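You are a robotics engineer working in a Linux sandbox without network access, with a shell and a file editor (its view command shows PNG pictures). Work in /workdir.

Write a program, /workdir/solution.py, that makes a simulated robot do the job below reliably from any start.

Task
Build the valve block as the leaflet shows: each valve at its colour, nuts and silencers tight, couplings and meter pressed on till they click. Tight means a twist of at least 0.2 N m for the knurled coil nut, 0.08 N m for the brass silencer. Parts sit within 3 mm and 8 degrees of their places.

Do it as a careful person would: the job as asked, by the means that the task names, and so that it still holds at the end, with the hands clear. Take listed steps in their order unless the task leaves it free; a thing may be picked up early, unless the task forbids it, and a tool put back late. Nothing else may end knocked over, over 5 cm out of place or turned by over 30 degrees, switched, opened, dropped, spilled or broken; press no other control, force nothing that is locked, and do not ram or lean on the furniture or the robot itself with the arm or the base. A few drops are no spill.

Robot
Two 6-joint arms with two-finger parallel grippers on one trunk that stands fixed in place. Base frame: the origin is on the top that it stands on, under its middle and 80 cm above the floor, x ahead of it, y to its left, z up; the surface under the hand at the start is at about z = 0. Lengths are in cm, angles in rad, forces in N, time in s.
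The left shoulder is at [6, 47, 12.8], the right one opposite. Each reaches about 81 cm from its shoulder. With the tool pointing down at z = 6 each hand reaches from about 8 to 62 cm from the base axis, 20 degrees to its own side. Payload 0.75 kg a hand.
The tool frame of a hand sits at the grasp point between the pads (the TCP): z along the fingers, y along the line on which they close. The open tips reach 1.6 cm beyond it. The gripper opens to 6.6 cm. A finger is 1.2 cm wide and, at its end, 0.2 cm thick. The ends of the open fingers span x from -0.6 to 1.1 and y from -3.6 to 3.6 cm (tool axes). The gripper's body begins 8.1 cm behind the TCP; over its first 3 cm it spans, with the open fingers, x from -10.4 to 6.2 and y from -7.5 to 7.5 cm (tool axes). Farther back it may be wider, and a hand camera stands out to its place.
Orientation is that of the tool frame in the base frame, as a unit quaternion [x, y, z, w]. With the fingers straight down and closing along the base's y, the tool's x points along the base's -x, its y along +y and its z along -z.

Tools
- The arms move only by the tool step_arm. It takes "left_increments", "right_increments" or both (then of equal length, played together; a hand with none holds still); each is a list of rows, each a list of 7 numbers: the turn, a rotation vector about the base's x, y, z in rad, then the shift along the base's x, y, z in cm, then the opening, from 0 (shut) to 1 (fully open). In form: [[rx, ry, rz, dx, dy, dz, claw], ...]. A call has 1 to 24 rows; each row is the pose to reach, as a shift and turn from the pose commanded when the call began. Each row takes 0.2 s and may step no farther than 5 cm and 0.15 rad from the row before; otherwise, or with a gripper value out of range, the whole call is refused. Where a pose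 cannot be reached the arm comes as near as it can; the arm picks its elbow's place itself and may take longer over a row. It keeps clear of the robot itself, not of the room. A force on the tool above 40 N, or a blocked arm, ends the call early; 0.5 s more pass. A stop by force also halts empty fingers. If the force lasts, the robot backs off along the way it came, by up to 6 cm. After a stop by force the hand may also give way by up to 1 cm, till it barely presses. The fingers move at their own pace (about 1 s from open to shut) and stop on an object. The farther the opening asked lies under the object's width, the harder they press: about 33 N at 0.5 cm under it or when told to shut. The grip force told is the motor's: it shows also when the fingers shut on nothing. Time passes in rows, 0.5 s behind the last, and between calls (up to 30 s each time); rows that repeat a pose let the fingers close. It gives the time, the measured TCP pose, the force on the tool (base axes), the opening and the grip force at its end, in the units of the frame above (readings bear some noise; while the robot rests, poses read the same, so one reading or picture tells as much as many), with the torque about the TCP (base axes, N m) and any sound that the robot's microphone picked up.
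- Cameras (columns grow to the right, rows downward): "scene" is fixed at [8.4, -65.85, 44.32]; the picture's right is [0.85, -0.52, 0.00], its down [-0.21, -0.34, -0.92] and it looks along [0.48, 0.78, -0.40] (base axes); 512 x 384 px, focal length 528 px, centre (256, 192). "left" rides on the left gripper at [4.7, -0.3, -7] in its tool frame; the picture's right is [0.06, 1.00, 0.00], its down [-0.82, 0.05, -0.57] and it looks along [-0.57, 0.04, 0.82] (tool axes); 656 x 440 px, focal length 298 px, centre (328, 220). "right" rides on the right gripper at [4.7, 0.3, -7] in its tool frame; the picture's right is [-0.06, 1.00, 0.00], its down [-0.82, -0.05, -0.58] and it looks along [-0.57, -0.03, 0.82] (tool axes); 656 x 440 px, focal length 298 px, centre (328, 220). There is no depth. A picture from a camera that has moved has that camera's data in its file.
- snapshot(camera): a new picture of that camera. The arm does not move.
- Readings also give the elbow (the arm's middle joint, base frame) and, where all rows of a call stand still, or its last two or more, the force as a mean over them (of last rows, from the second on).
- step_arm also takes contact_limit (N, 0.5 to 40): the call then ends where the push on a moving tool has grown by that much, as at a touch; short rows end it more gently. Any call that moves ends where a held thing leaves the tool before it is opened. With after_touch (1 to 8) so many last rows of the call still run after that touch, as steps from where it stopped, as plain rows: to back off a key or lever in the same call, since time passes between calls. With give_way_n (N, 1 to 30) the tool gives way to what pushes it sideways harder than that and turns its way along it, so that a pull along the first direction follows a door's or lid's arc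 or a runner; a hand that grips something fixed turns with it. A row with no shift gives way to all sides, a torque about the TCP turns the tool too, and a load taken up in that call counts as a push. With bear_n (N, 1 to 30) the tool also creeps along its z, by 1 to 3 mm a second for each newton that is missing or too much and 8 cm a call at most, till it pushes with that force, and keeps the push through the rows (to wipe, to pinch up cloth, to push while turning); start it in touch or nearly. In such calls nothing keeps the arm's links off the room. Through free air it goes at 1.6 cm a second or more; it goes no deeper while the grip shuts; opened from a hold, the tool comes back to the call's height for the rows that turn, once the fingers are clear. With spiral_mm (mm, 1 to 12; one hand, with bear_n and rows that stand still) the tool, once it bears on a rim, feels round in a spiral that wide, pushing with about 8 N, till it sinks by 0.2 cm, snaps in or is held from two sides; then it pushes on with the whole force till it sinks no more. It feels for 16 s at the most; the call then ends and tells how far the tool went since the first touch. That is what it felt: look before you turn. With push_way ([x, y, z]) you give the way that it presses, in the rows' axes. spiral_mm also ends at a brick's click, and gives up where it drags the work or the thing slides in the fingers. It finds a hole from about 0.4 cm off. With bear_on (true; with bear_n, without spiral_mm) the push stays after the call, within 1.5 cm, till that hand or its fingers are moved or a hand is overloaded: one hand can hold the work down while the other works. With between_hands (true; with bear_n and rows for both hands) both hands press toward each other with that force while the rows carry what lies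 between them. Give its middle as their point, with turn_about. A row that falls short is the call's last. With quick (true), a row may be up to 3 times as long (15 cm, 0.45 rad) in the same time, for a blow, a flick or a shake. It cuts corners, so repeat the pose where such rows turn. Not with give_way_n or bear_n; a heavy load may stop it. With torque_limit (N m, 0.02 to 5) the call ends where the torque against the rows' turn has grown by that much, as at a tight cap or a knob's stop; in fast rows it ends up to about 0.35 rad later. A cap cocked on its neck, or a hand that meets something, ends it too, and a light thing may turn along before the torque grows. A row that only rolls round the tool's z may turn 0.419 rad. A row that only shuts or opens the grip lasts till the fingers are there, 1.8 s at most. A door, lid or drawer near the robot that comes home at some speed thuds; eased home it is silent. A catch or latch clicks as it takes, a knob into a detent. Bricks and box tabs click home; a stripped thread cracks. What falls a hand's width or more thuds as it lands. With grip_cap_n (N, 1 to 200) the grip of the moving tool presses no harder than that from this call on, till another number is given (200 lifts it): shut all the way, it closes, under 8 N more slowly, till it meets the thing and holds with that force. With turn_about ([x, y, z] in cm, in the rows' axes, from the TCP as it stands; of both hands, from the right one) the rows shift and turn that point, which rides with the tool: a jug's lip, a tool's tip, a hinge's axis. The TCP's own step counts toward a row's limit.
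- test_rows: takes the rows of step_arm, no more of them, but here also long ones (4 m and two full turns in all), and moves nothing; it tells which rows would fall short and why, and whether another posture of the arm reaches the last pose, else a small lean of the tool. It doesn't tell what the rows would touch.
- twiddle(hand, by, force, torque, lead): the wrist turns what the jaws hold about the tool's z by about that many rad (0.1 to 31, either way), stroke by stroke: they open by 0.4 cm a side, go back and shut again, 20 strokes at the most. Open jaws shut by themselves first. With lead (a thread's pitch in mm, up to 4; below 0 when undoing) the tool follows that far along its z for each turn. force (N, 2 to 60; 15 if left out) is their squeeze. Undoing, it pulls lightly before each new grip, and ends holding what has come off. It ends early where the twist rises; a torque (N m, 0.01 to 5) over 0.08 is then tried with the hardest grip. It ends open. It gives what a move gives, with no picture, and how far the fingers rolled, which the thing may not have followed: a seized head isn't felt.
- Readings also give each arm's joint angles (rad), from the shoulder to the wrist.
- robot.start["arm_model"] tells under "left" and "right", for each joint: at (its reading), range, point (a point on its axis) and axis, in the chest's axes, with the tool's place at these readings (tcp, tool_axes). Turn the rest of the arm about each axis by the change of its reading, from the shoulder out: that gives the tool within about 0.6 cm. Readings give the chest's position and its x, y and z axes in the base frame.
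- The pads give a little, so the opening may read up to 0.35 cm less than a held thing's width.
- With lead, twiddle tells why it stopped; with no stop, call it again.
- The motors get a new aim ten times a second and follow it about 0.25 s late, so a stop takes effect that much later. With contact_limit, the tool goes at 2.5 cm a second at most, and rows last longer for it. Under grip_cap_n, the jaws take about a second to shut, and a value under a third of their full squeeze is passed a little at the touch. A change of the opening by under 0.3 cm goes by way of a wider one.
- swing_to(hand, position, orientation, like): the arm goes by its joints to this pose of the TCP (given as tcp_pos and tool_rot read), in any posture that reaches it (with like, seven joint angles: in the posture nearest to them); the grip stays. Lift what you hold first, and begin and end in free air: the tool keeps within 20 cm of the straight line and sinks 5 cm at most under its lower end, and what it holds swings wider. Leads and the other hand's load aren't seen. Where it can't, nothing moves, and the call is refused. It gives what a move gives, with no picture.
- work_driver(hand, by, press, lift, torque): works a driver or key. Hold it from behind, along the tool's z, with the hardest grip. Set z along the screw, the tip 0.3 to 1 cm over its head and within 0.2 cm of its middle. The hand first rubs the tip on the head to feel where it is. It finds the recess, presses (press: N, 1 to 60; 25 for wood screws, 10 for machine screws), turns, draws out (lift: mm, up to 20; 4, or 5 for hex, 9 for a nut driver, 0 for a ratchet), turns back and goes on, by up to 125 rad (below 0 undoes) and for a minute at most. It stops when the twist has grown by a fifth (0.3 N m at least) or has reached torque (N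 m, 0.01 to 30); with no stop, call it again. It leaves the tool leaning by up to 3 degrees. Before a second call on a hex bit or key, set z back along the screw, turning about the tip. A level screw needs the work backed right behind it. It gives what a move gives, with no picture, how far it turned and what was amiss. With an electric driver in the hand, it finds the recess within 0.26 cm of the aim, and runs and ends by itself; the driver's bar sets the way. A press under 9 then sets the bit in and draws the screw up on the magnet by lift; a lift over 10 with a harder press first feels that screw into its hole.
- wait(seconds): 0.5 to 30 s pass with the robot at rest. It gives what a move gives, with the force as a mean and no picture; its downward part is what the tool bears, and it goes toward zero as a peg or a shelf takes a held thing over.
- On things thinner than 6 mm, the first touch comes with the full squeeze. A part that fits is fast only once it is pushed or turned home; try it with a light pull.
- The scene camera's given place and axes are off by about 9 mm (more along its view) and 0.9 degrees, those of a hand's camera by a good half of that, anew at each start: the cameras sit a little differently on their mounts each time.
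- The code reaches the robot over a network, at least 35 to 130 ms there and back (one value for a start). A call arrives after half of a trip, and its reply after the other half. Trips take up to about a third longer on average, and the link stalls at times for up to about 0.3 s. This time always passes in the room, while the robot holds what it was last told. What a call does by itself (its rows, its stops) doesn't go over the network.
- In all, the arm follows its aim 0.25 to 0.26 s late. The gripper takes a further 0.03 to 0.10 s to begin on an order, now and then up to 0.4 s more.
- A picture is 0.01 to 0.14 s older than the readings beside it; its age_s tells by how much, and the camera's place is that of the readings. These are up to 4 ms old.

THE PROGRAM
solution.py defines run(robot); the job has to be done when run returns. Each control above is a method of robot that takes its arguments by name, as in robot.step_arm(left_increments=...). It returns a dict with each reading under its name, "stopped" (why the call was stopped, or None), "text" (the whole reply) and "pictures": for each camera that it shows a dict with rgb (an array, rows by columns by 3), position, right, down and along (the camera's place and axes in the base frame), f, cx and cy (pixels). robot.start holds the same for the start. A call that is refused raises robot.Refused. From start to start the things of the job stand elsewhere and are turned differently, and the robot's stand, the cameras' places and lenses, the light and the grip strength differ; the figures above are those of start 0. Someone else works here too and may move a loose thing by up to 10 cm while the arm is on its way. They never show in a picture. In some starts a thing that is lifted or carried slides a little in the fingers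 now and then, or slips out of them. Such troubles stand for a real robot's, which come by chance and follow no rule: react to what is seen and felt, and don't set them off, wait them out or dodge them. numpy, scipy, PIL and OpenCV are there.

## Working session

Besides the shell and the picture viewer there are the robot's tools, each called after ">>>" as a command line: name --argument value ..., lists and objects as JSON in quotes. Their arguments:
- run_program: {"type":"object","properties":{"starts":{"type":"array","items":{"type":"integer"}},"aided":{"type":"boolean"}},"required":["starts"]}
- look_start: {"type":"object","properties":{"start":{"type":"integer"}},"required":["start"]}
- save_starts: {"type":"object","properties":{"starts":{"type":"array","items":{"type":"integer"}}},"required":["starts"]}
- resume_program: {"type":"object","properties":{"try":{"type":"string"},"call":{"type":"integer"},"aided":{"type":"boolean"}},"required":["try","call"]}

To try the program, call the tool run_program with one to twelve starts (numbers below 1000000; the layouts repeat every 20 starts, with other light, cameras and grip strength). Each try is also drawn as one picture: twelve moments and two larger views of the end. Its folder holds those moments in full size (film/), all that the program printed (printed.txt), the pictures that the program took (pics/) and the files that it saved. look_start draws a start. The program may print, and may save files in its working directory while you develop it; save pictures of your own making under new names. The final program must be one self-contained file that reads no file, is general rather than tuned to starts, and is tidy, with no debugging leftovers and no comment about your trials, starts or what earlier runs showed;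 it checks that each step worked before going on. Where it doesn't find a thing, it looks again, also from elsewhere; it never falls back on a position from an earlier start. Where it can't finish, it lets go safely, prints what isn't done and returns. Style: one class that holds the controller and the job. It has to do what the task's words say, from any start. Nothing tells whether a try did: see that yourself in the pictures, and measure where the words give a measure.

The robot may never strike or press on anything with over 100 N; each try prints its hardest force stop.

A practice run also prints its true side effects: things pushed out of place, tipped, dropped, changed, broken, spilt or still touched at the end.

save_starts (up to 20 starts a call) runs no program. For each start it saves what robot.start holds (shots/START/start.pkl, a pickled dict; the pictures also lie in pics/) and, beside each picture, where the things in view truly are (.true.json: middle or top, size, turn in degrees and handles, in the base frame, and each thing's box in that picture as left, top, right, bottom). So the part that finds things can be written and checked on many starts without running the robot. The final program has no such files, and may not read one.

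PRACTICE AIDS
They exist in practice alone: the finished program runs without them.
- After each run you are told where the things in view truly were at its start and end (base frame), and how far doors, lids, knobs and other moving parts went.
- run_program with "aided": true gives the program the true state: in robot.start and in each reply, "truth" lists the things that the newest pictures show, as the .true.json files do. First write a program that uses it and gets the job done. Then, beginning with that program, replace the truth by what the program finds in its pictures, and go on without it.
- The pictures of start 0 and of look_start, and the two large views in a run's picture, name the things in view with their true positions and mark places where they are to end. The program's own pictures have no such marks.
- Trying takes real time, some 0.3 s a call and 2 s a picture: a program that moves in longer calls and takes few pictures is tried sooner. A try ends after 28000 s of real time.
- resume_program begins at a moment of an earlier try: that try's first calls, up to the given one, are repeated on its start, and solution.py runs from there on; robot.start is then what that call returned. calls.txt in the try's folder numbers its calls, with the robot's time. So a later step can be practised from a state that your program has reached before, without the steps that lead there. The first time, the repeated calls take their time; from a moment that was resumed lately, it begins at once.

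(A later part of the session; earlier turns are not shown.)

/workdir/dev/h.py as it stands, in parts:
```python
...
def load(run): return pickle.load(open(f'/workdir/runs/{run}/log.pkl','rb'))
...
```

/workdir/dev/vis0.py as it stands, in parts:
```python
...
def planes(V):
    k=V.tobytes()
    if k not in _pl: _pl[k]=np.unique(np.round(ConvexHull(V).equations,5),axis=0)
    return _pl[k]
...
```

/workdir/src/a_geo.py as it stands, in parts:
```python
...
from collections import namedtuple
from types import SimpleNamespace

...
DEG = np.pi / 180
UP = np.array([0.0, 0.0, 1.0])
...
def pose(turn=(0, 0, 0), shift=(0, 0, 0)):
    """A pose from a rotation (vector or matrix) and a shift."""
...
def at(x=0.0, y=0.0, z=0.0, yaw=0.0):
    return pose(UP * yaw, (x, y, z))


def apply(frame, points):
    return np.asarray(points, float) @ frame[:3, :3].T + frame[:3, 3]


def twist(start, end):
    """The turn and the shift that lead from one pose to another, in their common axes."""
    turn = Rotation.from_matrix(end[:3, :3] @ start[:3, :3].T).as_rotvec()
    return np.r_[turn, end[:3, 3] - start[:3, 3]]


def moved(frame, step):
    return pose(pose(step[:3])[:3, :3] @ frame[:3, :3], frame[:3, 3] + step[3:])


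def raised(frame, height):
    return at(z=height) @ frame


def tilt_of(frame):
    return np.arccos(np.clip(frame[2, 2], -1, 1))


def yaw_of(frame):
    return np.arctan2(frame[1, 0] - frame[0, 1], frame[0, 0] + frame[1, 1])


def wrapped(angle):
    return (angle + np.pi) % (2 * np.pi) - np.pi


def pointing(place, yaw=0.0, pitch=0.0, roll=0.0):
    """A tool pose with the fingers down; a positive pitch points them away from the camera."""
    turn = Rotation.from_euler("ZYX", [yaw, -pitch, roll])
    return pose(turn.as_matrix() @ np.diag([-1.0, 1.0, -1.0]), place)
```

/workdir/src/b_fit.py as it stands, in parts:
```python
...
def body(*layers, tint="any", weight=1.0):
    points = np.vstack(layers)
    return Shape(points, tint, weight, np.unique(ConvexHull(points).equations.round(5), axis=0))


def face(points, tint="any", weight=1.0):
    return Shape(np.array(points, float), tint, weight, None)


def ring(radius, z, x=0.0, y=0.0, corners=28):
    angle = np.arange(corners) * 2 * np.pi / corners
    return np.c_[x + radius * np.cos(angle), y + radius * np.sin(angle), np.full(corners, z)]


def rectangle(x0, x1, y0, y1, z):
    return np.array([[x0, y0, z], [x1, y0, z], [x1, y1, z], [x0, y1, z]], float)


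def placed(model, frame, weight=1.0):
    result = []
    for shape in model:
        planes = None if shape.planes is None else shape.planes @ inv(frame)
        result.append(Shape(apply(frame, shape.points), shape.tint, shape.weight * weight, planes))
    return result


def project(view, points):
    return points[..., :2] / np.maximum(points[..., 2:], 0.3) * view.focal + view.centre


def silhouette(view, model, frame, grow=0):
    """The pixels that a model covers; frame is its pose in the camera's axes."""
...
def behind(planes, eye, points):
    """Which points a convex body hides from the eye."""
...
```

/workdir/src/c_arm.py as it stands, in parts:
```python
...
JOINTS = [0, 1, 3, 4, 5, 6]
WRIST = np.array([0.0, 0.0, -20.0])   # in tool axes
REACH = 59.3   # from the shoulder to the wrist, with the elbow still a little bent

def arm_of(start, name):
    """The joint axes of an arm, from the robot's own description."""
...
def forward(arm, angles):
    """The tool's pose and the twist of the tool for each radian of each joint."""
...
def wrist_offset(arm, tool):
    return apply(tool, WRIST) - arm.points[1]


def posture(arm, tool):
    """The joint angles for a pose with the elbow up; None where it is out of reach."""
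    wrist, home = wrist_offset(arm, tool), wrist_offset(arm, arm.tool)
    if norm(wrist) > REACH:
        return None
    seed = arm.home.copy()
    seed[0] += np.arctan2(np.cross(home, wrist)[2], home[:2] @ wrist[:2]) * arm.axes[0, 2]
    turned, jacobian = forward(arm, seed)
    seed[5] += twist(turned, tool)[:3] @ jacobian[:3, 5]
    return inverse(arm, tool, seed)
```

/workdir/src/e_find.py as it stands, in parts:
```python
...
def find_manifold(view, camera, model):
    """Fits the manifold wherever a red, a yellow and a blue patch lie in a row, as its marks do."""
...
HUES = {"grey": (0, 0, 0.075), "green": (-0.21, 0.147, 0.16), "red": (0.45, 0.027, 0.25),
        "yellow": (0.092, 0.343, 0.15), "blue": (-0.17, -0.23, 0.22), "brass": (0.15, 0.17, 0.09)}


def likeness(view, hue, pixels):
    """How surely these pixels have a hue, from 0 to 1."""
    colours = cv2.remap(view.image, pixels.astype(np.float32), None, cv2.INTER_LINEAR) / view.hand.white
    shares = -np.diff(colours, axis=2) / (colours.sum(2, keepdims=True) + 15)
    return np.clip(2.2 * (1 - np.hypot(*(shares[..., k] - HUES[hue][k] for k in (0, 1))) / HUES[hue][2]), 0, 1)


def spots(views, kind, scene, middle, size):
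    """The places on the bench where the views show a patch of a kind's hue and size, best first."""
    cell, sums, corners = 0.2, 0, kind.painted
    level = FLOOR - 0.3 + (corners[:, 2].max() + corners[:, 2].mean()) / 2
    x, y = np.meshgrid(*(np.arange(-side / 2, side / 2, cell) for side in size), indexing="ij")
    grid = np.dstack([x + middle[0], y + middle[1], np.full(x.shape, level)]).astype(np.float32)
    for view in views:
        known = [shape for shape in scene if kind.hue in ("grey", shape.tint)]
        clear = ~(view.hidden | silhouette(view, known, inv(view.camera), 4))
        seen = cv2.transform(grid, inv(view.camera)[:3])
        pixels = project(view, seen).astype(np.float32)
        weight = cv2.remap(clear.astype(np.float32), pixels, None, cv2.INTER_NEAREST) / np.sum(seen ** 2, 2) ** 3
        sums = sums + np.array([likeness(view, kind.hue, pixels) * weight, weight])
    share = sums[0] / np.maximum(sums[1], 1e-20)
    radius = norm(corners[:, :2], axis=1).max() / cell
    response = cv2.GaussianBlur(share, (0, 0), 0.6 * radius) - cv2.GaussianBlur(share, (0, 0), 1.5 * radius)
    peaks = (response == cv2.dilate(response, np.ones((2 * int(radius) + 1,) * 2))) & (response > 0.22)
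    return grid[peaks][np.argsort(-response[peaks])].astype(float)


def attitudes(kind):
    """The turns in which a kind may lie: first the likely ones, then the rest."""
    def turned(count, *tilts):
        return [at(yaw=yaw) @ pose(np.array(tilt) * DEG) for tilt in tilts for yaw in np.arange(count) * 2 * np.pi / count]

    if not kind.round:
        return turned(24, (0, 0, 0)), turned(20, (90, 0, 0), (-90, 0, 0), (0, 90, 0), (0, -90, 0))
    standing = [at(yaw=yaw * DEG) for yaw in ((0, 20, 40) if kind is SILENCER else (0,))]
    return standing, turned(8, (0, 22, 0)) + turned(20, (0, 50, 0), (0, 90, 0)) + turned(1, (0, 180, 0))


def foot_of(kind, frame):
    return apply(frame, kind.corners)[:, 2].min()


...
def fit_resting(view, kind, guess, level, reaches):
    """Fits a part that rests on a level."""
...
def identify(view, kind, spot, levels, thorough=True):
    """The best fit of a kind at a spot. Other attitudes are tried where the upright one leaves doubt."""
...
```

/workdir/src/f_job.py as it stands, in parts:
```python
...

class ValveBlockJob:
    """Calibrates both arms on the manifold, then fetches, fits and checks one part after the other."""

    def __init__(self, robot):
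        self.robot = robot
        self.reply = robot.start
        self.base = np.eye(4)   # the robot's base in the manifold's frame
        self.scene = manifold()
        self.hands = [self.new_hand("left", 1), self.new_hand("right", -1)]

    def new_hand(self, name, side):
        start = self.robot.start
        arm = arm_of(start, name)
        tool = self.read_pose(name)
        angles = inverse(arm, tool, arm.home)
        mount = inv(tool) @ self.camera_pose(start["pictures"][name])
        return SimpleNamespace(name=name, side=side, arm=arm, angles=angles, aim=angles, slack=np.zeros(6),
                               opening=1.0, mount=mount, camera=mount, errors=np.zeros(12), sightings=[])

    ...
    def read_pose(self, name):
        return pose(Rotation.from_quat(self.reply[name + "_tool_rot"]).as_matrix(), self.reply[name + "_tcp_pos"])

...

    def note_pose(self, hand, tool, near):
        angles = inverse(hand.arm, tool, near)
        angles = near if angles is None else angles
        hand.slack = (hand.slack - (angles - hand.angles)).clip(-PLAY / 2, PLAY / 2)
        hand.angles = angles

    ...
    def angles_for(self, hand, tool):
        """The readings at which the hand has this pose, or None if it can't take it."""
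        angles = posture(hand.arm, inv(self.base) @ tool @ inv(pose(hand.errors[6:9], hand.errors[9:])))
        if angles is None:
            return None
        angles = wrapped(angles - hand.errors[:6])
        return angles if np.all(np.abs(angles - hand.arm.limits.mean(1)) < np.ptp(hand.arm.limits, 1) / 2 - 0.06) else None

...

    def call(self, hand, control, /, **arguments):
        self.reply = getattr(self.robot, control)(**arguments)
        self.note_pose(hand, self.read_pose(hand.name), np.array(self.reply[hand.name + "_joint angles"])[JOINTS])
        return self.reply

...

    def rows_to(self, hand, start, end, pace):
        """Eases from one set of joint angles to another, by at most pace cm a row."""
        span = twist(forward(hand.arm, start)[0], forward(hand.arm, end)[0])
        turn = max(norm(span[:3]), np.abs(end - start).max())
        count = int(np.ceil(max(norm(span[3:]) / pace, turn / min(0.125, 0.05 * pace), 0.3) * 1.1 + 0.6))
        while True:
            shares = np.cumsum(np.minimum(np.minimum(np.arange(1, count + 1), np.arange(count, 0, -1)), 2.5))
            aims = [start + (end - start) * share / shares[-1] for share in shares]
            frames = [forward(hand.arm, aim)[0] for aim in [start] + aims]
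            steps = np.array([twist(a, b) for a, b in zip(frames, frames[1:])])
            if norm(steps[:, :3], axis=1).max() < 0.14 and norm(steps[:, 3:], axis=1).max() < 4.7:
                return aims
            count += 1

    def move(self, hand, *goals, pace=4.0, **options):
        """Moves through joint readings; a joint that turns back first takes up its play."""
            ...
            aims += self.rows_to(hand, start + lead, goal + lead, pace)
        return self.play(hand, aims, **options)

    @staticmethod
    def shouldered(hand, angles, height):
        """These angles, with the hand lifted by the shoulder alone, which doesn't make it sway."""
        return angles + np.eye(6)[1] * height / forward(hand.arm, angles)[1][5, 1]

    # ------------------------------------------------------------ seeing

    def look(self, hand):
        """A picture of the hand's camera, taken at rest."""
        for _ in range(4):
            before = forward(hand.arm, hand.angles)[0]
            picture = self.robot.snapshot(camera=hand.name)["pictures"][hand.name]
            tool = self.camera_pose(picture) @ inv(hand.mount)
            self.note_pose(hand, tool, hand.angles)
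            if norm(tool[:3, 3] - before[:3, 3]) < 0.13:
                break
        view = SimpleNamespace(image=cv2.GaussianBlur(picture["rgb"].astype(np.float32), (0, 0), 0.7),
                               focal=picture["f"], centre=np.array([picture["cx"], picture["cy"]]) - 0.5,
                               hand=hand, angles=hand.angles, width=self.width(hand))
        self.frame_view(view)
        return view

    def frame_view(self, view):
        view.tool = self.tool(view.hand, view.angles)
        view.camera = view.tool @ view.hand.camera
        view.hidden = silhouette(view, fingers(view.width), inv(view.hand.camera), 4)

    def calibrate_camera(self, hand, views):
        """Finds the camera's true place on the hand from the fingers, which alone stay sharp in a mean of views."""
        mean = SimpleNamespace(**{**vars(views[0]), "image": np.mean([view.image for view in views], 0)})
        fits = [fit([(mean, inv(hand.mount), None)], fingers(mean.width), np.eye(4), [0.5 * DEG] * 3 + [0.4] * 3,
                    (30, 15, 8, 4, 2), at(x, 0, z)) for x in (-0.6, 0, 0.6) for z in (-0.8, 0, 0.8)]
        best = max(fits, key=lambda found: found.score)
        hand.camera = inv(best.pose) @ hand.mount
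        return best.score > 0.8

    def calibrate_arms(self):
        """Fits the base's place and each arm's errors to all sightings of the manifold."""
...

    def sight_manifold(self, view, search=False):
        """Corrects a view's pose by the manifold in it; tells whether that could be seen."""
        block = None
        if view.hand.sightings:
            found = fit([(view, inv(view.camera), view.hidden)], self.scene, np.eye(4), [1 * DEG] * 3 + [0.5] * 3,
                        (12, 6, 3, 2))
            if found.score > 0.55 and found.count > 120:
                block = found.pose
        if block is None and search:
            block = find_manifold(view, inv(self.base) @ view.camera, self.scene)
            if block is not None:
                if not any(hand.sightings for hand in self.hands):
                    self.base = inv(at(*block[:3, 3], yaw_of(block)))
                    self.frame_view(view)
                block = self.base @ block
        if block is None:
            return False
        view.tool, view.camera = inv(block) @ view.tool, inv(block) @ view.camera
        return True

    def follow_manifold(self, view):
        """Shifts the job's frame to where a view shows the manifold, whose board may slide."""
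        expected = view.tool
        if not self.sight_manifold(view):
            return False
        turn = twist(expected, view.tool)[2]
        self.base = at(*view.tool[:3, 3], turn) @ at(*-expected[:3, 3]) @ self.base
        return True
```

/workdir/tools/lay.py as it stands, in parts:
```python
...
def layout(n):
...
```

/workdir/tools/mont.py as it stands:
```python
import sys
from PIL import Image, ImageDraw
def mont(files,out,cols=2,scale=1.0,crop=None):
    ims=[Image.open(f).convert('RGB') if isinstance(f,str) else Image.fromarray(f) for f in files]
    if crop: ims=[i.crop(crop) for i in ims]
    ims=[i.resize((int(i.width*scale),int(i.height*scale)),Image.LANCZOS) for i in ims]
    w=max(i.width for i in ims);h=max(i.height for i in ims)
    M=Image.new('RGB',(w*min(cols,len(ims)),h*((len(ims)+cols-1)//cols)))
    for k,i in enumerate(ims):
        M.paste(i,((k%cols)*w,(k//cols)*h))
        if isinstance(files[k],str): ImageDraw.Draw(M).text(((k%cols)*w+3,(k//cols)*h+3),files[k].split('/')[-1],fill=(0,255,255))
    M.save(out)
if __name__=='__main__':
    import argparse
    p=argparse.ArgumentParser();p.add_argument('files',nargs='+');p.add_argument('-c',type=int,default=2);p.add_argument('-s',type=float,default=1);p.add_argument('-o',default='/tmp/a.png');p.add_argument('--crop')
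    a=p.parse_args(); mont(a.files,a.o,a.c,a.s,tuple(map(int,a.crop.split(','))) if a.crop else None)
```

```bash
cd /workdir; python - <<'E'
import pickle,numpy as np
d=pickle.load(open('shots/0/start.pkl','rb')); print(d.keys()); print(np.round(d['arm_model']['left']['range'],2).tolist())
E
grep -h -E "^roll|rolled" runs/013*/printed.txt runs/014*/printed.txt | cut -c1-260 | head -50
```

```text
dict_keys(['stopped', 'text', 't', 'left_tcp_pos', 'left_tool_rot', 'left_ft_force', 'left_moment', 'left_grip_width', 'left_gripper_force', 'left_joint angles', 'left_elbow', 'right_tcp_pos', 'right_tool_rot', 'right_ft_force', 'right_moment', 'right_grip_width', 'right_gripper_force', 'right_joint angles', 'right_elbow', 'chest position', 'chest axes', 'pictures', 'arm_model'])
[[-3.05, 3.05], [-1.82, 1.22], [0.0, 0.0], [0.03, 3.11], [-3.05, 3.05], [-1.83, 2.2], [-3.05, 3.05]]
roll {'torque_limit': 0.15} t 189.2 F [-4.3, -9.2, -8.3] M [0.39, -0.04, 0.04] w 2.48 27.4 lag [ 0.41  1.48 -2.58 -1.2   2.37  0.12]  
   rolled 1.93 moved [ 0.02 -0.   -0.04]
roll {} t 193.9 F [-0.7, -1.9, 1.4] M [-0.16, 0.13, -0.04] w 3.78 0.1 lag [ 0.29  2.13 -4.34 -0.92  4.44  0.64]  
   rolled -5.8 moved [0.05 0.15 0.27]
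roll {'torque_limit': 0.15} t 204.0 F [-6.8, -14.5, -8.9] M [0.35, -0.13, 0.04] w 2.41 28.1 lag [ 0.64  2.21 -2.15 -1.47  2.95  0.47]  
   rolled 5.81 moved [-0.22 -0.18  0.11]
roll {} t 209.0 F [3.7, 7.5, 4.5] M [-0.17, 0.13, -0.04] w 3.82 0.1 lag [ 0.27  2.25 -4.38 -0.84  4.36  0.94]  
   rolled -5.79 moved [-0.02  0.2   0.82]
roll {'torque_limit': 0.15} t 218.9 F [-4.7, -11.2, -0.2] M [0.18, -0.18, 0.05] w 2.41 28.3 lag [ 0.55  1.4  -2.8  -1.63  3.34  0.22]  
   rolled 5.79 moved [-0.04  0.06 -0.19]
roll {} t 223.6 F [3.3, 7.3, 2.8] M [-0.15, 0.14, -0.01] w 3.82 0.1 lag [ 0.26  2.18 -4.08 -0.81  4.04  0.83]  
   rolled -5.79 moved [ 0.08  0.2  -0.05]
roll {'torque_limit': 0.15} t 230.4 F [-5.3, -11.4, -3.6] M [0.31, -0.17, 0.02] w 2.41 28.5 lag [ 0.57  1.83 -2.45 -1.42  2.62  0.19]  
   rolled 5.8 moved [-0.11 -0.08 -0.12]
roll {} t 235.3 F [1.4, 3.1, 1.8] M [-0.04, 0.08, 0.0] w 3.82 0.1 lag [ 0.25  2.2  -4.28 -0.9   4.34  0.67]  
   rolled -5.8 moved [0.12 0.09 0.48]
roll {'torque_limit': 0.15} t 244.2 F [-4.3, -9.8, -7.6] M [0.14, -0.19, 0.05] w 2.41 28.1 lag [ 0.6   2.11 -1.98 -1.46  2.83  0.  ]  
   rolled 5.79 moved [-0.19 -0.11  0.03]
roll {} t 248.9 F [-0.7, -3.1, 1.5] M [-0.14, 0.13, 0.02] w 3.82 0.0 lag [ 0.21  2.03 -4.22 -0.63  4.46  0.63]  
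   rolled -5.79 moved [-0.02  0.17  1.  ]
roll {'torque_limit': 0.15} t 255.5 F [-3.3, -8.6, 0.2] M [0.19, -0.23, 0.03] w 2.41 28.1 lag [ 0.6   1.15 -2.86 -1.53  2.8   0.3 ]  
   rolled 5.8 moved [-0.07  0.02 -0.19]
roll {} t 260.2 F [-2.6, -5.0, -0.5] M [0.17, 0.01, 0.01] w 3.82 0.1 lag [ 0.23  1.95 -4.02 -0.88  4.24  0.73]  
   rolled -5.8 moved [ 0.07 -0.08 -0.12]
roll {'torque_limit': 0.15} t 278.1 F [-5.6, -13.0, -5.1] M [0.25, -0.19, 0.06] w 2.41 27.8 lag [ 0.51  1.94 -2.33 -1.44  2.87 -0.08]  
   rolled 5.78 moved [-0.05  0.03 -0.05]
roll {} t 282.8 F [0.8, 0.1, 2.2] M [-0.13, 0.16, -0.02] w 3.82 0.1 lag [ 0.17  2.2  -4.59 -0.78  4.85  0.59]  
   rolled -5.8 moved [0.1  0.08 0.92]
roll {'torque_limit': 0.15} t 293.0 F [4.3, 6.3, 4.0] M [-0.21, 0.16, -0.16] w 2.41 28.2 lag [0. 0. 0. 0. 0. 0.] stopped in row 14 (right hand): the torque grew by the amount asked; the commanded pose is now the measured one 
   rolled 1.49 moved [ 0.1  -0.07  0.03]
roll {} t 294.4 F [4.1, 8.5, 3.4] M [-0.14, 0.19, 0.13] w 2.41 28.3 lag [ 0.    0.   -0.   -0.01  0.   -1.93]  
   rolled 0.01 moved [-0.14 -0.03 -0.01]
roll {} t 295.8 F [2.6, 7.4, 3.2] M [-0.07, 0.13, 0.15] w 2.41 27.9 lag [ 0.03 -0.02  0.04 -0.06 -0.   -2.12]  
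   rolled 0.04 moved [-0.16 -0.04 -0.  ]
roll {} t 297.1 F [-4.0, -7.4, -0.7] M [0.29, -0.02, 0.18] w 2.41 28.2 lag [ 0.05 -0.01  0.01 -0.12  0.03 -2.21]  
   rolled 0.04 moved [-0.15 -0.05  0.01]
roll {} t 298.6 F [-3.0, -8.5, 0.2] M [0.31, -0.08, 0.21] w 2.41 28.2 lag [ 0.17  0.   -0.02 -0.41  0.05 -2.15]  
   rolled 0.04 moved [-0.16 -0.02  0.  ]
roll {} t 299.9 F [3.4, 7.2, 3.1] M [-0.16, 0.12, 0.25] w 2.41 28.3 lag [ 0.11  0.02 -0.04 -0.24  0.08 -2.4 ]  
   rolled 0.04 moved [-0.16 -0.02 -0.01]
roll {} t 301.3 F [-1.8, -0.6, 0.1] M [0.12, 0.02, 0.24] w 2.41 27.7 lag [ 0.19  0.03 -0.06 -0.41  0.12 -2.24]  
   rolled 0.04 moved [-0.15 -0.02  0.01]
roll {} t 302.8 F [-5.7, -12.6, -1.2] M [0.32, -0.25, 0.26] w 2.41 27.6 lag [ 0.21  0.15 -0.28 -0.47  0.35 -2.36]  
   rolled 0.04 moved [-0.16 -0.02 -0.01]
roll {} t 304.1 F [6.1, 11.0, 7.5] M [-0.3, 0.08, 0.29] w 2.43 28.1 lag [ 0.24  0.18 -0.32 -0.52  0.38 -2.72]  
   rolled 0.03 moved [-0.13 -0.   -0.  ]
roll {'torque_limit': 0.07} t 268.6 F [4.4, 10.1, 4.6] M [0.19, -0.08, -0.02] w 1.57 28.1 lag [-0.44 -0.89  1.47  1.   -1.82 -1.01]  
   rolled 2.32 moved [-0.07 -0.16 -0.05]
roll {} t 273.3 F [2.1, 4.4, -2.3] M [0.2, -0.18, 0.03] w 3.06 0.1 lag [-0.22 -0.4   2.39  0.25 -1.57  0.13]  
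   rolled -5.78 moved [-0.09 -0.14 -0.49]
```

```bash
cd /workdir; cat runs/013_start29/solution.py; echo ------; cat runs/014_start29/solution.py; echo ------; cat runs/012_start29/solution.py; grep -v "^  settle" runs/014_start29/printed.txt | cut -c1-230 | tail -42
```

```text
import sys; sys.path.insert(0,'/workdir/dev')
from x import *
def run(robot):
    s=X(robot,'/workdir/runs/012_start29/nut_on.pkl'); L,h=s.hands
    s.scene=s.scene+placed(MODELS['gasket'],at())+placed(MODELS['yellow valve'],at(z=.6))+placed(MODELS['coil'],at(z=3.2))
    def see(z):
        s.tag='screw'; v=s.look(h); hid=v.hidden; v.hidden=hid|silhouette(v,MODELS['nut'],inv(v.camera)@at(z=z),6); t=v.tool; ok=s.follow_manifold(v); v.hidden=hid
        r=fit([(v,inv(v.camera),v.hidden)],MODELS['nut'],at(z=z),[1e-3]*3+[.01,.01,.3],(8,4,2))
        print('   block',ok,'drift',twist(t,v.tool)[3:],'tool',v.tool[:3,3],'axis',v.tool[:2,2]/DEG,'nut',r.pose[:3,3],round(r.score,2)); s.true('nut',[0,0,7]); return r.pose[2,3]
    try:
        z=6.55; print(h.angles,h.arm.limits)
        for k in range(10):
            s.roll(h,2.9,step=.3 if z>6.0 else .12,torque_limit=.15); stop=s.reply['stopped']; z=see(z)
            if stop: break
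            s.grip(h,3.8); s.roll(h,-2.9); z=see(z)
            T=s.tool(h); T=pointing([0,0,z+.45+1.55],yaw_of(T@pose((0,np.pi,0)))); s.settle(h,T,(.08,.2),4); s.grip(h,0); s.state(h,'shut')
        s.checkpoint('nut_down')
        for k in range(8):
            if h.aim[5]>2.95: break
            s.roll(h,h.aim[5]+.04,step=.02); see(z)
            if abs(s.reply['right_moment'][2])>.5: break
        s.release(h,4.4)
    finally: s.save()
------
import sys; sys.path.insert(0,'/workdir/dev')
from x import *
def run(robot):
    s=X(robot,'/workdir/runs/012_start29/stack.pkl'); L,h=s.hands
    s.scene=s.scene+placed(MODELS['gasket'],at())+placed(MODELS['yellow valve'],at(z=.6))+placed(MODELS['coil'],at(z=3.2))
    def bear(h,name,held,f,sp=0):
        s.raw(h,[[0]*6]*(2 if sp else 8),bear_n=f,**({'spiral_mm':sp} if sp else {})); h.aim=h.angles; print('   keys',[k for k in s.reply if not k.startswith(('left','right'))]); return s.measure(h,name,held)
    def see(h,name,g):
        s.tag='screw'; v=s.look(h); hid=v.hidden; v.hidden=hid|silhouette(v,MODELS[name],inv(v.camera)@g,6); t=v.tool; ok=s.follow_manifold(v); v.hidden=hid
        r=max([fit([(v,inv(v.camera),v.hidden)],MODELS[name],g@at(yaw=y),[1e-3,1e-3,.3,.01,.01,.3],(8,4,2)) for y in (0,.35,.7)],key=lambda r:r.score)
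        print('   block',ok,'drift',twist(t,v.tool)[3:],'tool',v.tool[:3,3],'axis',v.tool[:2,2]/DEG,name,r.pose[:3,3],round(r.score,2)); s.true(name,g[:3,3]); return r.pose[2,3]
    try:
        for (x,y),Y in(((8.1,-11.5),0),((1.2,-20.6),-6)):
            held=s.pick(h,'coupling',at(x,y,-2.2),0,1.0,1.6)
            held,P=s.hover(h,'coupling',held,at(-4.6,Y,1.42+.4),tries=3)
            bear(h,'coupling',held,6 if Y==0 else 20,4)
            for f in((10,15,20,28) if Y==0 else ()): bear(h,'coupling',held,f)
            s.release(h,3); see(h,'coupling',at(-4.6,Y,.3))
        held=s.pick(h,'silencer',at(-5.8,-22.2,-2.2),0,.5,1.8)
        held,P=s.hover(h,'silencer',held,at(-4.1,-11.8,.81+.4),tries=3)
        held,P,_=bear(h,'silencer',held,5,3); z=.35
        for k in range(6):
            s.roll(h,2.9,step=.12,torque_limit=.07); stop=s.reply['stopped']; z=see(h,'silencer',at(-4.1,-11.8,z))
            if stop: break
            s.grip(h,3.); s.roll(h,-2.9); z=see(h,'silencer',at(-4.1,-11.8,z))
            T=s.tool(h); T=pointing([-4.1,-11.8,z+.9+1.55],yaw_of(T@pose((0,np.pi,0)))); s.settle(h,T,(.08,.3),4); s.grip(h,0); s.state(h,'shut')
        for k in range(8):
            if h.aim[5]>2.95: break
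            s.roll(h,h.aim[5]+.05,step=.025); see(h,'silencer',at(-4.1,-11.8,z))
            if abs(s.reply['right_moment'][2])>.3: break
        s.release(h,3); s.park(h); h=L
        held=s.pick(h,'meter',at(5.7,18.7,-2.2),-90*DEG,1.7,4.0)
        held,P=s.hover(h,'meter',held,at(-1.5,11.8,1.42+.4),tries=3)
        bear(h,'meter',held,6,4)
        for f in(10,15,20,28): bear(h,'meter',held,f)
        s.release(h,5.5); see(h,'meter',at(-1.5,11.8,.3))
    finally: s.save()
------
import sys; sys.path.insert(0,'/workdir/dev')
from x import *
def run(robot):
    s=X(robot); L,R=s.hands; s.setup([L,R])
    def insert(h,name,held,seat,top,force=6,spiral=5):
        held,P=s.hover(h,name,held,raised(seat,top-seat[2,3]+.4),tries=3)
        s.checkpoint(name.split()[-1]+'_hover',held=held)
        s.raw(h,[[0]*6]*(2 if spiral else 8),bear_n=force,**({'spiral_mm':spiral} if spiral else {})); h.aim=h.angles
        held,P,_=s.measure(h,name,held); return held,P
    def down(h,name,held,P,z):
        if P[2,3]>z+.9:
            T=s.tool(h); T[:2,3]-=P[:2,3]
            s.move(h,*[s.angles_for(h,raised(T,-d)) for d in np.linspace(0,P[2,3]-z-.3,4)[1:]],pace=.6); s.state(h,'down'); s.measure(h,name,held)
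    try:
        h=L; held=s.pick(h,'gasket',at(12.1,19.5,-1.5),0,-.15,3.2)
        held,P=insert(h,'gasket',held,at(0,0,0),7.02); down(h,'gasket',held,P,0); s.release(h,4.6)
        held=s.pick(h,'yellow valve',at(6.1,32.8,-3.1,-65*DEG),0,.9,3.2)
        held,P=insert(h,'yellow valve',held,at(0,0,.6),7.02); down(h,'yellow valve',held,P,.6); s.release(h,4.6)
        s.park(L); h=R
        held=s.pick(h,'coil',at(20.9,-26.2,-3.1),0,.9,3.0)
        held,P=insert(h,'coil',held,at(0,0,3.2),7.02); down(h,'coil',held,P,3.2); s.release(h,4.4)
        s.checkpoint('stack')
        held=s.pick(h,'nut',at(13.2,-17.4,-2.2),0,.45,2.6)
        held,P=insert(h,'nut',held,at(0,0,5.8),7.02,5,3)
        s.checkpoint('nut_on',held=held)
        s.roll(h,-2.8,bear_n=4); s.measure(h,'nut',held)
        for k in range(8):
            s.roll(h,2.8,step=.3,bear_n=4,torque_limit=.15); stop=s.reply['stopped']; s.measure(h,'nut',held)
            if stop: break
            s.grip(h,3.6); s.state(h,'open'); s.roll(h,-2.8); s.measure(h,'nut',held); s.grip(h,0); s.state(h,'shut')
        s.checkpoint('nut_down',held=held)
        for k in range(6):
            if h.aim[5]>2.9: break
            s.roll(h,h.aim[5]+.1,step=.05); s.measure(h,'nut',held)
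        s.release(h,4.4)
    finally: s.save()
   rolled 0.06 moved [-0.13 -0.03 -0.  ]
   block False drift [0. 0. 0.] tool [ -2.63 -12.46   2.94] axis [ 1.77 -1.19] silencer [ -4.1  -11.8    0.33] 0.0
   TRUE brass silencer [25.9, -11.2, 6.4] -162.0 0 [0.4 3.4]
open t 297.0 F [-0.8, -3.1, -1.0] M [0.1, -0.1, 0.03] w 3.01 0.1 lag [ 0.1  -0.19  0.28  0.42 -0.21  0.05]  
meter score 0.7 [-0.54 -0.09 -0.01] arrive [ 0.39 -0.48  0.73]
 at score 0.43 [-0.01  0.03 -0.01] in hand [0.04 0.06 3.34]
shut t 314.3 F [-1.9, 1.1, 3.8] M [0.02, -0.09, 0.0] w 3.8 28.1 lag [-0.28  0.19 -1.27  1.16  1.83 -0.88]  
up t 317.0 F [2.1, -2.0, -5.0] M [-0.11, -0.18, 0.01] w 3.8 27.7 lag [-0.07  2.18 -1.11  0.65  1.63  0.03]  
 held score 0.68 [ -0.05   0.05 -93.1 ] [-0.05  0.    3.34]
 held score 0.71 [ -0.06   0.07 -93.06] [-0.05  0.01  3.34]
  part at [-1.38 11.68  2.14] rot [ 0.16  0.09 -0.19] block True drift [ 0.21 -0.18  0.18]
 held score 0.68 [ -0.08   0.08 -90.99] [-0.05  0.01  3.34]
  part at [-1.63 11.84  1.56] rot [-0.07  0.43 -2.38] block True drift [ 0.    0.01 -0.06]
 held score 0.7 [ -0.09   0.09 -91.71] [-0.05  0.01  3.34]
  part at [-1.59 11.96  1.59] rot [0.5  0.48 0.  ] block True drift [-0.    0.02  0.06]
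{'bear_n': 6, 'spiral_mm': 4} t 327.3 F [3.4, -4.6, 6.6] M [0.39, 0.43, -0.01] w 3.8 27.9 lag [-0.62  1.81 -0.19  1.23 -0.32 -0.87] stopped in row 2 (left hand): it sank and bears again, or is held from two sides; the commanded po
   moved [ 0.12 -0.18 -1.3 ]
   keys ['stopped', 'text', 't', 'the left tool went since the first touch', 'chest position', 'chest axes', 'heard', 'stopped in row 2 (left hand)', 'truth', 'pictures']
 held score 0.74 [ -0.11   0.1  -91.99] [-0.05  0.01  3.35]
  part at [-1.53 11.78  0.32] rot [0.82 1.05 0.56] block True drift [-0.02  0.   -0.01]
{'bear_n': 10} t 329.6 F [0.6, -0.1, 13.5] M [0.36, 0.44, 0.0] w 3.8 28.0 lag [ 0.04 -0.28  0.46 -0.12 -0.74  0.1 ]  
   moved [ 0.08 -0.05 -0.  ]
   keys ['stopped', 'text', 't', 'chest position', 'chest axes', 'truth', 'pictures']
 held score 0.7 [ -0.12   0.11 -92.5 ] [-0.06  0.01  3.35]
  part at [-1.52 11.75  0.34] rot [0.42 0.74 1.13] block True drift [-0.02  0.02  0.02]
{'bear_n': 15} t 332.0 F [-1.4, 2.4, 15.7] M [0.35, 0.42, 0.06] w 3.8 27.9 lag [-0.05 -0.27  0.45  0.13 -0.79 -0.09]  
   moved [ 0.09 -0.08 -0.02]
   keys ['stopped', 'text', 't', 'chest position', 'chest axes', 'truth', 'pictures']
 held score 0.63 [ -0.1    0.11 -89.28] [-0.05  0.02  3.35]
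  part at [-1.48 11.72  0.29] rot [-0.3   0.35 -2.09] block True drift [-0.03  0.05 -0.01]
{'bear_n': 20} t 334.4 F [-4.1, 5.4, 20.6] M [0.36, 0.34, 0.05] w 3.8 27.7 lag [ 0.04 -0.07  0.15 -0.07 -0.42  0.08]  
   moved [ 0.09 -0.09  0.  ]
   keys ['stopped', 'text', 't', 'chest position', 'chest axes', 'truth', 'pictures']
 held score 0.56 [ -0.11   0.09 -98.83] [-0.04  0.01  3.35]
  part at [-1.48 11.71  0.28] rot [-0.58  0.16  7.5 ] block True drift [-0.04  0.06 -0.02]
{'bear_n': 28} t 336.7 F [-6.1, 8.9, 29.4] M [0.31, 0.38, 0.02] w 3.8 28.5 lag [ 0.04  0.03  0.56  0.07 -1.41  0.03]  
   moved [ 0.11 -0.19 -0.28]
   keys ['stopped', 'text', 't', 'chest position', 'chest axes', 'truth', 'pictures']
 held score 0.54 [ -0.09   0.09 -93.96] [-0.15  0.02  3.34]
  part at [-1.46 11.46  0.02] rot [-1.34 -0.32  2.59] block True drift [-0.06  0.09  0.03]
open t 338.3 F [-0.5, -0.9, 5.6] M [0.23, 0.33, 0.0] w 5.51 0.1 lag [-0.08  1.95  0.58 -0.11 -1.18  0.04]  
   block True drift [-0.04  0.14 -0.05] tool [-1.78 12.53 10.19] axis [-1.04  0.69] meter [-1.52 11.82  0.2 ] 0.95
```

```bash
cd /workdir; cat > tools/reach.py <<'E'
import sys; sys.path.insert(0,'/workdir/dev'); sys.path.insert(0,'/workdir/tools')
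from h import *
from lay import layout
st=pickle.load(open('/workdir/shots/0/start.pkl','rb')); A={n:arm_of(st,n) for n in('left','right')}
a=A['left']; print(a.points,a.home)
for q3 in(.03,.1,.2,.3,.4,.5,.6,.8):
    q=a.home.copy(); q[2]=q3; print(q3,round(norm(wrist_offset(a,forward(a,q)[0])),2),end='; ')
print()
for n in range(20):
    G=sorted([t['centre'] for t in layout(n) if 'gasket' in t['name']],key=lambda c:c[1]); x0,y0=G[0][0]-12.1,G[0][1]-13
    st=pickle.load(open(f'/workdir/shots/{n}/start.pkl','rb')); A={k:arm_of(st,k) for k in('left','right')}
    print(n,round(x0,1),round(y0,1),[tuple(round(float(norm(wrist_offset(A[k],pointing([x0,y0+y,4.5+7.4+2.45])))),1) for k in A) for y in(-6,0,6)],st['chest position'])
E
python tools/reach.py
```

```text
[[ 6.01 47.    8.02]
 [ 6.01 47.   12.82]
 [11.03 41.04 42.4 ]
 [23.91 25.78 43.51]
 [30.34 18.14 44.07]
 [30.25 18.25 33.59]] [ 0.87  0.06  1.45 -0.    1.64  0.86]
0.03 60.38; 0.1 60.52; 0.2 60.59; 0.3 60.51; 0.4 60.28; 0.5 59.89; 0.6 59.36; 0.8 57.86; 
0 35.0 5.0 [(60.1, 58.5), (55.4, 63.3), (51.0, 68.3)] [0.0, 0.0, 12.82]
1 35.0 0.0 [(64.1, 54.7), (59.3, 59.3), (54.6, 64.1)] [-0.0, 0.0, 12.8]
2 35.0 -5.0 [(68.3, 51.0), (63.3, 55.4), (58.5, 60.1)] [-0.01, -0.01, 12.81]
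3 34.9 10.0 [(56.1, 62.4), (51.7, 67.4), (47.5, 72.6)] [0.0, 0.01, 12.81]
4 35.0 -10.0 [(72.6, 47.6), (67.5, 51.7), (62.5, 56.2)] [-0.02, 0.0, 12.8]
5 30.0 10.0 [(53.7, 60.4), (49.1, 65.5), (44.7, 70.8)] [-0.02, -0.02, 12.8]
6 35.0 -10.0 [(72.6, 47.6), (67.5, 51.7), (62.5, 56.2)] [0.0, 0.0, 12.82]
7 35.0 -5.0 [(68.3, 51.0), (63.3, 55.4), (58.5, 60.1)] [0.01, 0.0, 12.79]
8 30.0 5.0 [(57.8, 56.2), (53.0, 61.2), (48.3, 66.4)] [-0.0, 0.0, 12.8]
9 30.0 0.0 [(62.1, 52.2), (57.0, 57.0), (52.2, 62.0)] [-0.01, 0.01, 12.8]
10 34.9 -10.0 [(72.6, 47.6), (67.4, 51.7), (62.5, 56.1)] [-0.01, -0.01, 12.8]
11 24.9 -5.0 [(64.7, 46.0), (59.4, 50.9), (54.2, 55.9)] [-0.02, -0.0, 12.81]
12 24.9 -5.0 [(64.7, 46.0), (59.4, 50.8), (54.2, 55.9)] [0.01, 0.01, 12.81]
13 30.0 0.0 [(62.0, 52.2), (57.0, 57.0), (52.1, 62.1)] [0.02, -0.03, 12.8]
14 25.0 -5.0 [(64.7, 46.1), (59.4, 50.9), (54.2, 55.9)] [0.01, -0.01, 12.82]
15 35.0 5.0 [(60.1, 58.5), (55.4, 63.3), (51.0, 68.3)] [-0.01, -0.0, 12.81]
16 35.0 0.0 [(64.1, 54.7), (59.3, 59.3), (54.6, 64.2)] [-0.0, -0.01, 12.8]
17 35.0 -10.0 [(72.6, 47.6), (67.5, 51.7), (62.5, 56.2)] [-0.02, 0.01, 12.79]
18 35.0 5.0 [(60.1, 58.5), (55.4, 63.3), (51.0, 68.3)] [-0.01, 0.0, 12.79]
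19 24.9 -5.0 [(64.7, 46.0), (59.4, 50.9), (54.2, 55.9)] [-0.01, 0.0, 12.8]
```

```bash
cd /workdir; python - <<'E'
p='src/c_arm.py'; s=open(p).read()
s=s.replace("REACH = 59.3   # from the shoulder to the wrist, with the elbow still a little bent","REACH, EASY_REACH = 60.1, 58.8   # from the shoulder to the wrist, with the elbow still a little bent")
s=s.replace('''def posture(''','''def stretch(arm, tool):
    return norm(wrist_offset(arm, tool))


def posture(''')
open(p,'w').write(s)
E
cat > src/d_models.py <<'E'


# ---------------------------------------------------------------- the things of the job

TIPS, PADS = 1.55, 1.0   # where the fingers end and where they hold, along the tool's z
FULL_OPENING = 6.6


def corners_of(model):
    return np.vstack([shape.points for shape in model])


def box(x0, x1, y0, y1, z0, z1, **looks):
    return body(rectangle(x0, x1, y0, y1, z0), rectangle(x0, x1, y0, y1, z1), **looks)


def cylinder(radius, z0, z1, x=0.0, y=0.0, corners=28, **looks):
    return body(ring(radius, z0, x, y, corners), ring(radius, z1, x, y, corners), **looks)


def bore(radius, height, x=0.0, tint="dark"):
    """Both mouths of a hole that runs through a part."""
    return [face(ring(radius, height, x), tint), face(ring(radius, 0, x)[::-1], tint)]


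def fingers(width):
    """The two fingers in tool axes."""
    wedge = [[0.89, -0.01, 1.53], [-0.1, -0.01, 1.53], [0.89, 0.16, 1.53], [-0.1, 0.16, 1.53],
             [-2.53, 0.68, -5.07], [2.57, 0.68, -5.07], [2.18, 3.17, -5.07], [-0.73, 3.17, -5.07]]
    knuckle = [ring(0.8, y, 2.27, -4.97, 12)[:, [0, 2, 1]] for y in (0.4, 2.9)]
    root = [[x, y, z] for x, z in ((2.6, -5), (-2.4, -4.6), (2.6, -6), (-2.4, -7)) for y in (0.6, 3.6)]
    return [body((np.array(points) + [0, width / 2, 0]) * [1, side, 1], tint="dark", weight=weight)
            for side in (-1, 1) for points, weight in ((wedge, 1), (np.vstack(knuckle), 0), (root, 0))]


def solid(model, extra=np.zeros((0, 3))):
    """The bodies of a model, merged for measuring gaps."""
    bodies = [shape for shape in model if shape.planes is not None]
    return SimpleNamespace(points=np.vstack([corners_of(bodies), extra]), planes=np.vstack([shape.planes for shape in bodies]),
                           firsts=np.cumsum([0] + [len(shape.planes) for shape in bodies[:-1]]))


@cache
def gripper(width):
    """Fingers, camera and housing as a solid in tool axes."""
    model = fingers(width)
    edges = [np.linspace(wedge.points[:4], wedge.points[[5, 4, 6, 7]], 10).reshape(-1, 3) for wedge in model[::3]]
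    edges += [np.linspace((x, -7.5, -8.1), (x, 7.5, -8.1), 8) for x in (-10.4, 6.2)]
    camera = placed([box(-2.1, 2.1, -2.1, 2.1, -2.3, 0)], pose((0, -35 * DEG, 0), (4.7, 0, -7)))
    return solid(model + camera + [box(-10.4, 6.2, -7.5, 7.5, -11.1, -8.1)], np.vstack(edges))


def gap(moving, frame, fixed):
    """About how far a solid at this pose is from another; below zero where they overlap."""
    def distance(points, other):
        return np.maximum.reduceat(other.planes[:, :3] @ points.T + other.planes[:, 3:], other.firsts).min()

    return min(distance(apply(frame, moving.points), fixed), distance(apply(inv(frame), fixed.points), moving))


def plate(height, tint):
    """The shape that gaskets and valves share; x points to the dowel hole."""
    corners = [(1.7, 1.25), (-1.7, 1.25), (-1.7, -1.25), (1.7, -1.25)]
    rim = np.vstack([ring(0.35, 0, x, y, 16)[np.arange(4 * k, 4 * k + 5) % 16] for k, (x, y) in enumerate(corners)])
    return [body(rim, rim + UP * height, tint=tint), *bore(0.425, height), *bore(0.27, height, 1.36)]


def valve(tint):
    button = body(*(ring(0.4, x, 0.9)[:, ::-1] for x in (-2.05, -2.3)), tint="dark", weight=0.3)
    return plate(2.6, tint) + [button]


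def kind_of(name, hue, model, width, tips, steady, torque=0.0, pitch=0.0, **marks):
    """A kind of part.

    The finger tips hold it at `tips` above its foot. Let go at a tilt of up to `steady` degrees, it drops
    back on its foot. A threaded part has the torque that makes it tight and the pitch of its thread.
    """
    corners = corners_of(model)
    marks = {"round": True, "keyed": False, "clicks": False, "spins": (0,), **marks}
    return SimpleNamespace(name=name, hue=hue, model=model, width=width, tips=tips, steady=steady * DEG, torque=torque,
                           pitch=pitch, corners=corners, middle=UP * corners[:, 2].max() / 2, solid=solid(model),
                           painted=corners_of([shape for shape in model if shape.tint == hue] or model), **marks)


COLOUR_PLACES = {"blue": 6.0, "red": -6.0, "yellow": 0.0}
GASKET = kind_of("gasket", "green", plate(0.6, "green"), 3.2, -0.15, 50, round=False, keyed=True)
VALVES = {tint: kind_of(tint + " valve", tint, valve(tint), 3.2, 0.9, 35, round=False, keyed=True) for tint in COLOUR_PLACES}
COIL = kind_of("coil", "grey", [cylinder(1.49, 0.03, 2.57, tint="dark"), face(ring(1.47, 2.58), weight=0.3),
                                face(ring(1.47, 0.02)[::-1], weight=0.3), *bore(0.425, 2.58)], 3.0, 0.9, 42)
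NUT = kind_of("nut", "grey", [cylinder(1.28, 0.48, 1.44, weight=0.5), cylinder(0.83, 0, 0.48, weight=0.5),
                              face(ring(1.265, 1.45)), face(ring(1.27, 0.48)[::-1], weight=0.3),
                              face(ring(0.83, 0)[::-1], weight=0.5), *bore(0.425, 1.45, tint="any")],
              2.6, 0.45, 42, torque=0.2, pitch=0.125)
COUPLING = kind_of("coupling", "blue", [cylinder(0.79, 1.5, 2.57, tint="blue"), cylinder(0.75, 0, 1.5, weight=0.2),
                                        *bore(0.29, 2.58)], 1.55, 1.0, 20, clicks=True)
SILENCER = kind_of("silencer", "brass", [body(ring(0.83, 0.9), ring(0.635, 2.8), ring(0.54, 2.95), tint="brass"),
                                         cylinder(0.93, 0, 0.9, corners=6, tint="brass"),
                                         face(ring(0.93, 0.9, corners=6), weight=0.3)],
                   1.6, 1.2, 22, torque=0.08, pitch=0.09, spins=(0, 20, 40))
METER = kind_of("meter", "grey", [cylinder(1.98, 1.4, 3.28, tint="dark"), cylinder(0.95, 0, 1.4, tint="brass", weight=0.5),
                                  face(ring(1.83, 3.29), "light", 2)], 3.95, 1.7, 15, keyed=True, clicks=True)

# The leaflet's steps in their order: the kind, the place of its foot, and the top of the peg that it goes over.
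STUD_TOP, NIPPLE_TOP, PORT_TOP = 7.02, 1.42, 0.81
Seat = namedtuple("Seat", "kind place peg")
SEATS = [*(Seat(GASKET, (0, y, 0), STUD_TOP) for y in COLOUR_PLACES.values()),
         *(Seat(VALVES[tint], (0, y, 0.6), STUD_TOP) for tint, y in COLOUR_PLACES.items()),
         *(Seat(COIL, (0, y, 3.2), STUD_TOP) for y in COLOUR_PLACES.values()),
         *(Seat(NUT, (0, y, 5.8), STUD_TOP) for y in COLOUR_PLACES.values()),
         *(Seat(COUPLING, (-4.6, y, 0.3), NIPPLE_TOP) for y in COLOUR_PLACES.values()),
         *(Seat(SILENCER, (x, -11.8, 0), PORT_TOP) for x in (1.1, -4.1)),
         Seat(METER, (-1.5, 11.8, 0.3), NIPPLE_TOP)]

# What parts may rest on, as x0, x1, y0, y1 and the height of the top.
BLOCK, RACK = (-5.98, 2.98, -13.94, 13.94, 0), (9.8, 14.4, 9.5, 29.5, -1.5)
MAT, BOARD, TABLE = (-10.5, 15.5, -30, 30, -2.2), (-11.2, 32, -70, 41, -3.1), (-99, 99, -99, 99, -4.5)
MARK_X = -2.8


def outside(surface, points):
    x, y = np.transpose(points)[:2]
    return np.max([surface[0] - x, x - surface[1], surface[2] - y, y - surface[3]], 0)


def manifold():
    """The base of the valve block. Its frame, on the top face at the middle stud, is the job's frame."""
    model = [box(*BLOCK, -2.12, weight=0.05), face(rectangle(*BLOCK), weight=0.2)]
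    for tint, y in COLOUR_PLACES.items():
        model += [face(rectangle(MARK_X - 0.25, MARK_X + 0.25, y - 1.5, y + 1.5, 0.01), tint),
                  face(rectangle(-1.93, -0.39, y - 2.1, y + 2.1, -6.01)[:, ::-1], tint),
                  body(ring(0.39, 0, 0, y), ring(0.39, STUD_TOP - 0.1, 0, y), ring(0.29, STUD_TOP, 0, y), weight=0.5),
                  cylinder(0.24, 0, 1.16, 1.4, y, weight=0.5)]
    for kind, (x, y, _), peg in SEATS:
        if kind.clicks:
            model += [cylinder(0.69, 0, 0.3, x, y, 6, tint="brass"),
                      body(ring(0.32, 0.3, x, y), ring(0.32, 1.21, x, y), ring(0.21, peg, x, y), tint="brass")]
        elif kind is SILENCER:
            model.append(cylinder(0.385, 0, peg, x, y, tint="brass"))
    return model
E
python - <<'E'
p='/workdir/src/e_find.py'; s=open(p).read()
s=s.replace("FLOOR - 0.3","MAT[4] - 0.3").replace("for yaw in ((0, 20, 40) if kind is SILENCER else (0,))]","for yaw in kind.spins]")
s=s.replace('''"brass": (0.15, 0.17, 0.09)}''','''"brass": (0.15, 0.17, 0.09),
        "bench": (0.058, 0.072, 0.075)}''')
open(p,'w').write(s)
p='/workdir/src/a_geo.py'; s=open(p).read()
s=s.replace("from types import","from functools import cache\nfrom itertools import product\nfrom types import")
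open(p,'w').write(s)

p='/workdir/src/f_job.py'; s=open(p).read()
s=s.replace('''

class ValveBlockJob:''','''CLEAR = 8.8   # the height at which the hand and its load pass over everything
STANDOFF = 5.5   # how far the hand stays back for a close look at a part
STROKE = 2.85   # how far the wrist rolls to either side to turn a threaded part

# Where the hands look at the bench from: x, y to the hand's own side, and the pitch in degrees.
SURVEYS = [[(20, 28, 0), (31, 32, 0), (41, 30, 12), (38, 12, 15), (29, 10, 0), (19, 9, 0)],
           [(14, 20, -12), (24, 44, 0), (36, 42, 10), (34, 22, 0), (33, 4, 22), (24, 3, 0), (15, 8, -10)]]
# How the hands look at the manifold to calibrate: yaw, pitch and roll in degrees, and the distance.
CALIBRATION = [(0, 0, 0, 24), (0, 28, 0, 23), (0, 10, -25, 26), (-55, 0, 0, 23), (-100, 28, 0, 28),
               (-25, 15, 0, 27), (20, 15, -10, 25), (-75, 15, 0, 26)]


class Setback(Exception):
    """A step didn't work out, so the part has to be looked for again."""


class ValveBlockJob:''')
s=s.replace('''        self.scene = manifold()
''','''        self.bench = np.eye(4)   # the mat and what is round it, in the robot's base frame
        self.scene = manifold()   # with the parts that are on it
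        self.seats = list(SEATS)   # those that are still to be filled
        self.loose = []   # the parts on the bench, in the robot's base frame
        self.ruled_out = []   # the places on the bench that have proved to be no part or no free spot
        self.clicked = False
''')
s=s.replace('''                               opening=1.0, mount=mount, camera=mount, errors=np.zeros(12), sightings=[])''','''                               opening=FULL_OPENING, mount=mount, camera=mount, white=np.ones(3), errors=np.zeros(12),
                               sightings=[], held=None, parked=False)''')
s=s.replace('''    def note_pose''','''    def twisting(self, hand):
        """The torque about the vertical against a hand that screws something down."""
        return self.reply[hand.name + "_moment"][2]

    def note_pose''')
i=s.index('    def call('); j=s.index('    def rows_to')
s=s[:i]+'''    def step(self, hand, rows, **options):
        """Plays twists of the commanded pose; tells whether all of them ran."""
        rows = [[*map(float, row), hand.opening / FULL_OPENING] for row in rows]
        self.reply = self.robot.step_arm(**{hand.name + "_increments": rows}, **options)
        self.note_pose(hand, self.read_pose(hand.name), np.array(self.reply[hand.name + "_joint angles"])[JOINTS])
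        self.clicked |= "snap" in str(self.reply.get("heard"))
        ran = not self.reply["stopped"] and "out of reach" not in self.reply["text"]
        if not ran:
            hand.aim, hand.slack = hand.angles, np.zeros(6)
        if hand.held and ("left the tool" in str(self.reply["stopped"]) or self.width(hand) < hand.held.width - 0.8):
            hand.held, self.loose = None, []
            raise Setback("it slipped out of the fingers")
        return ran

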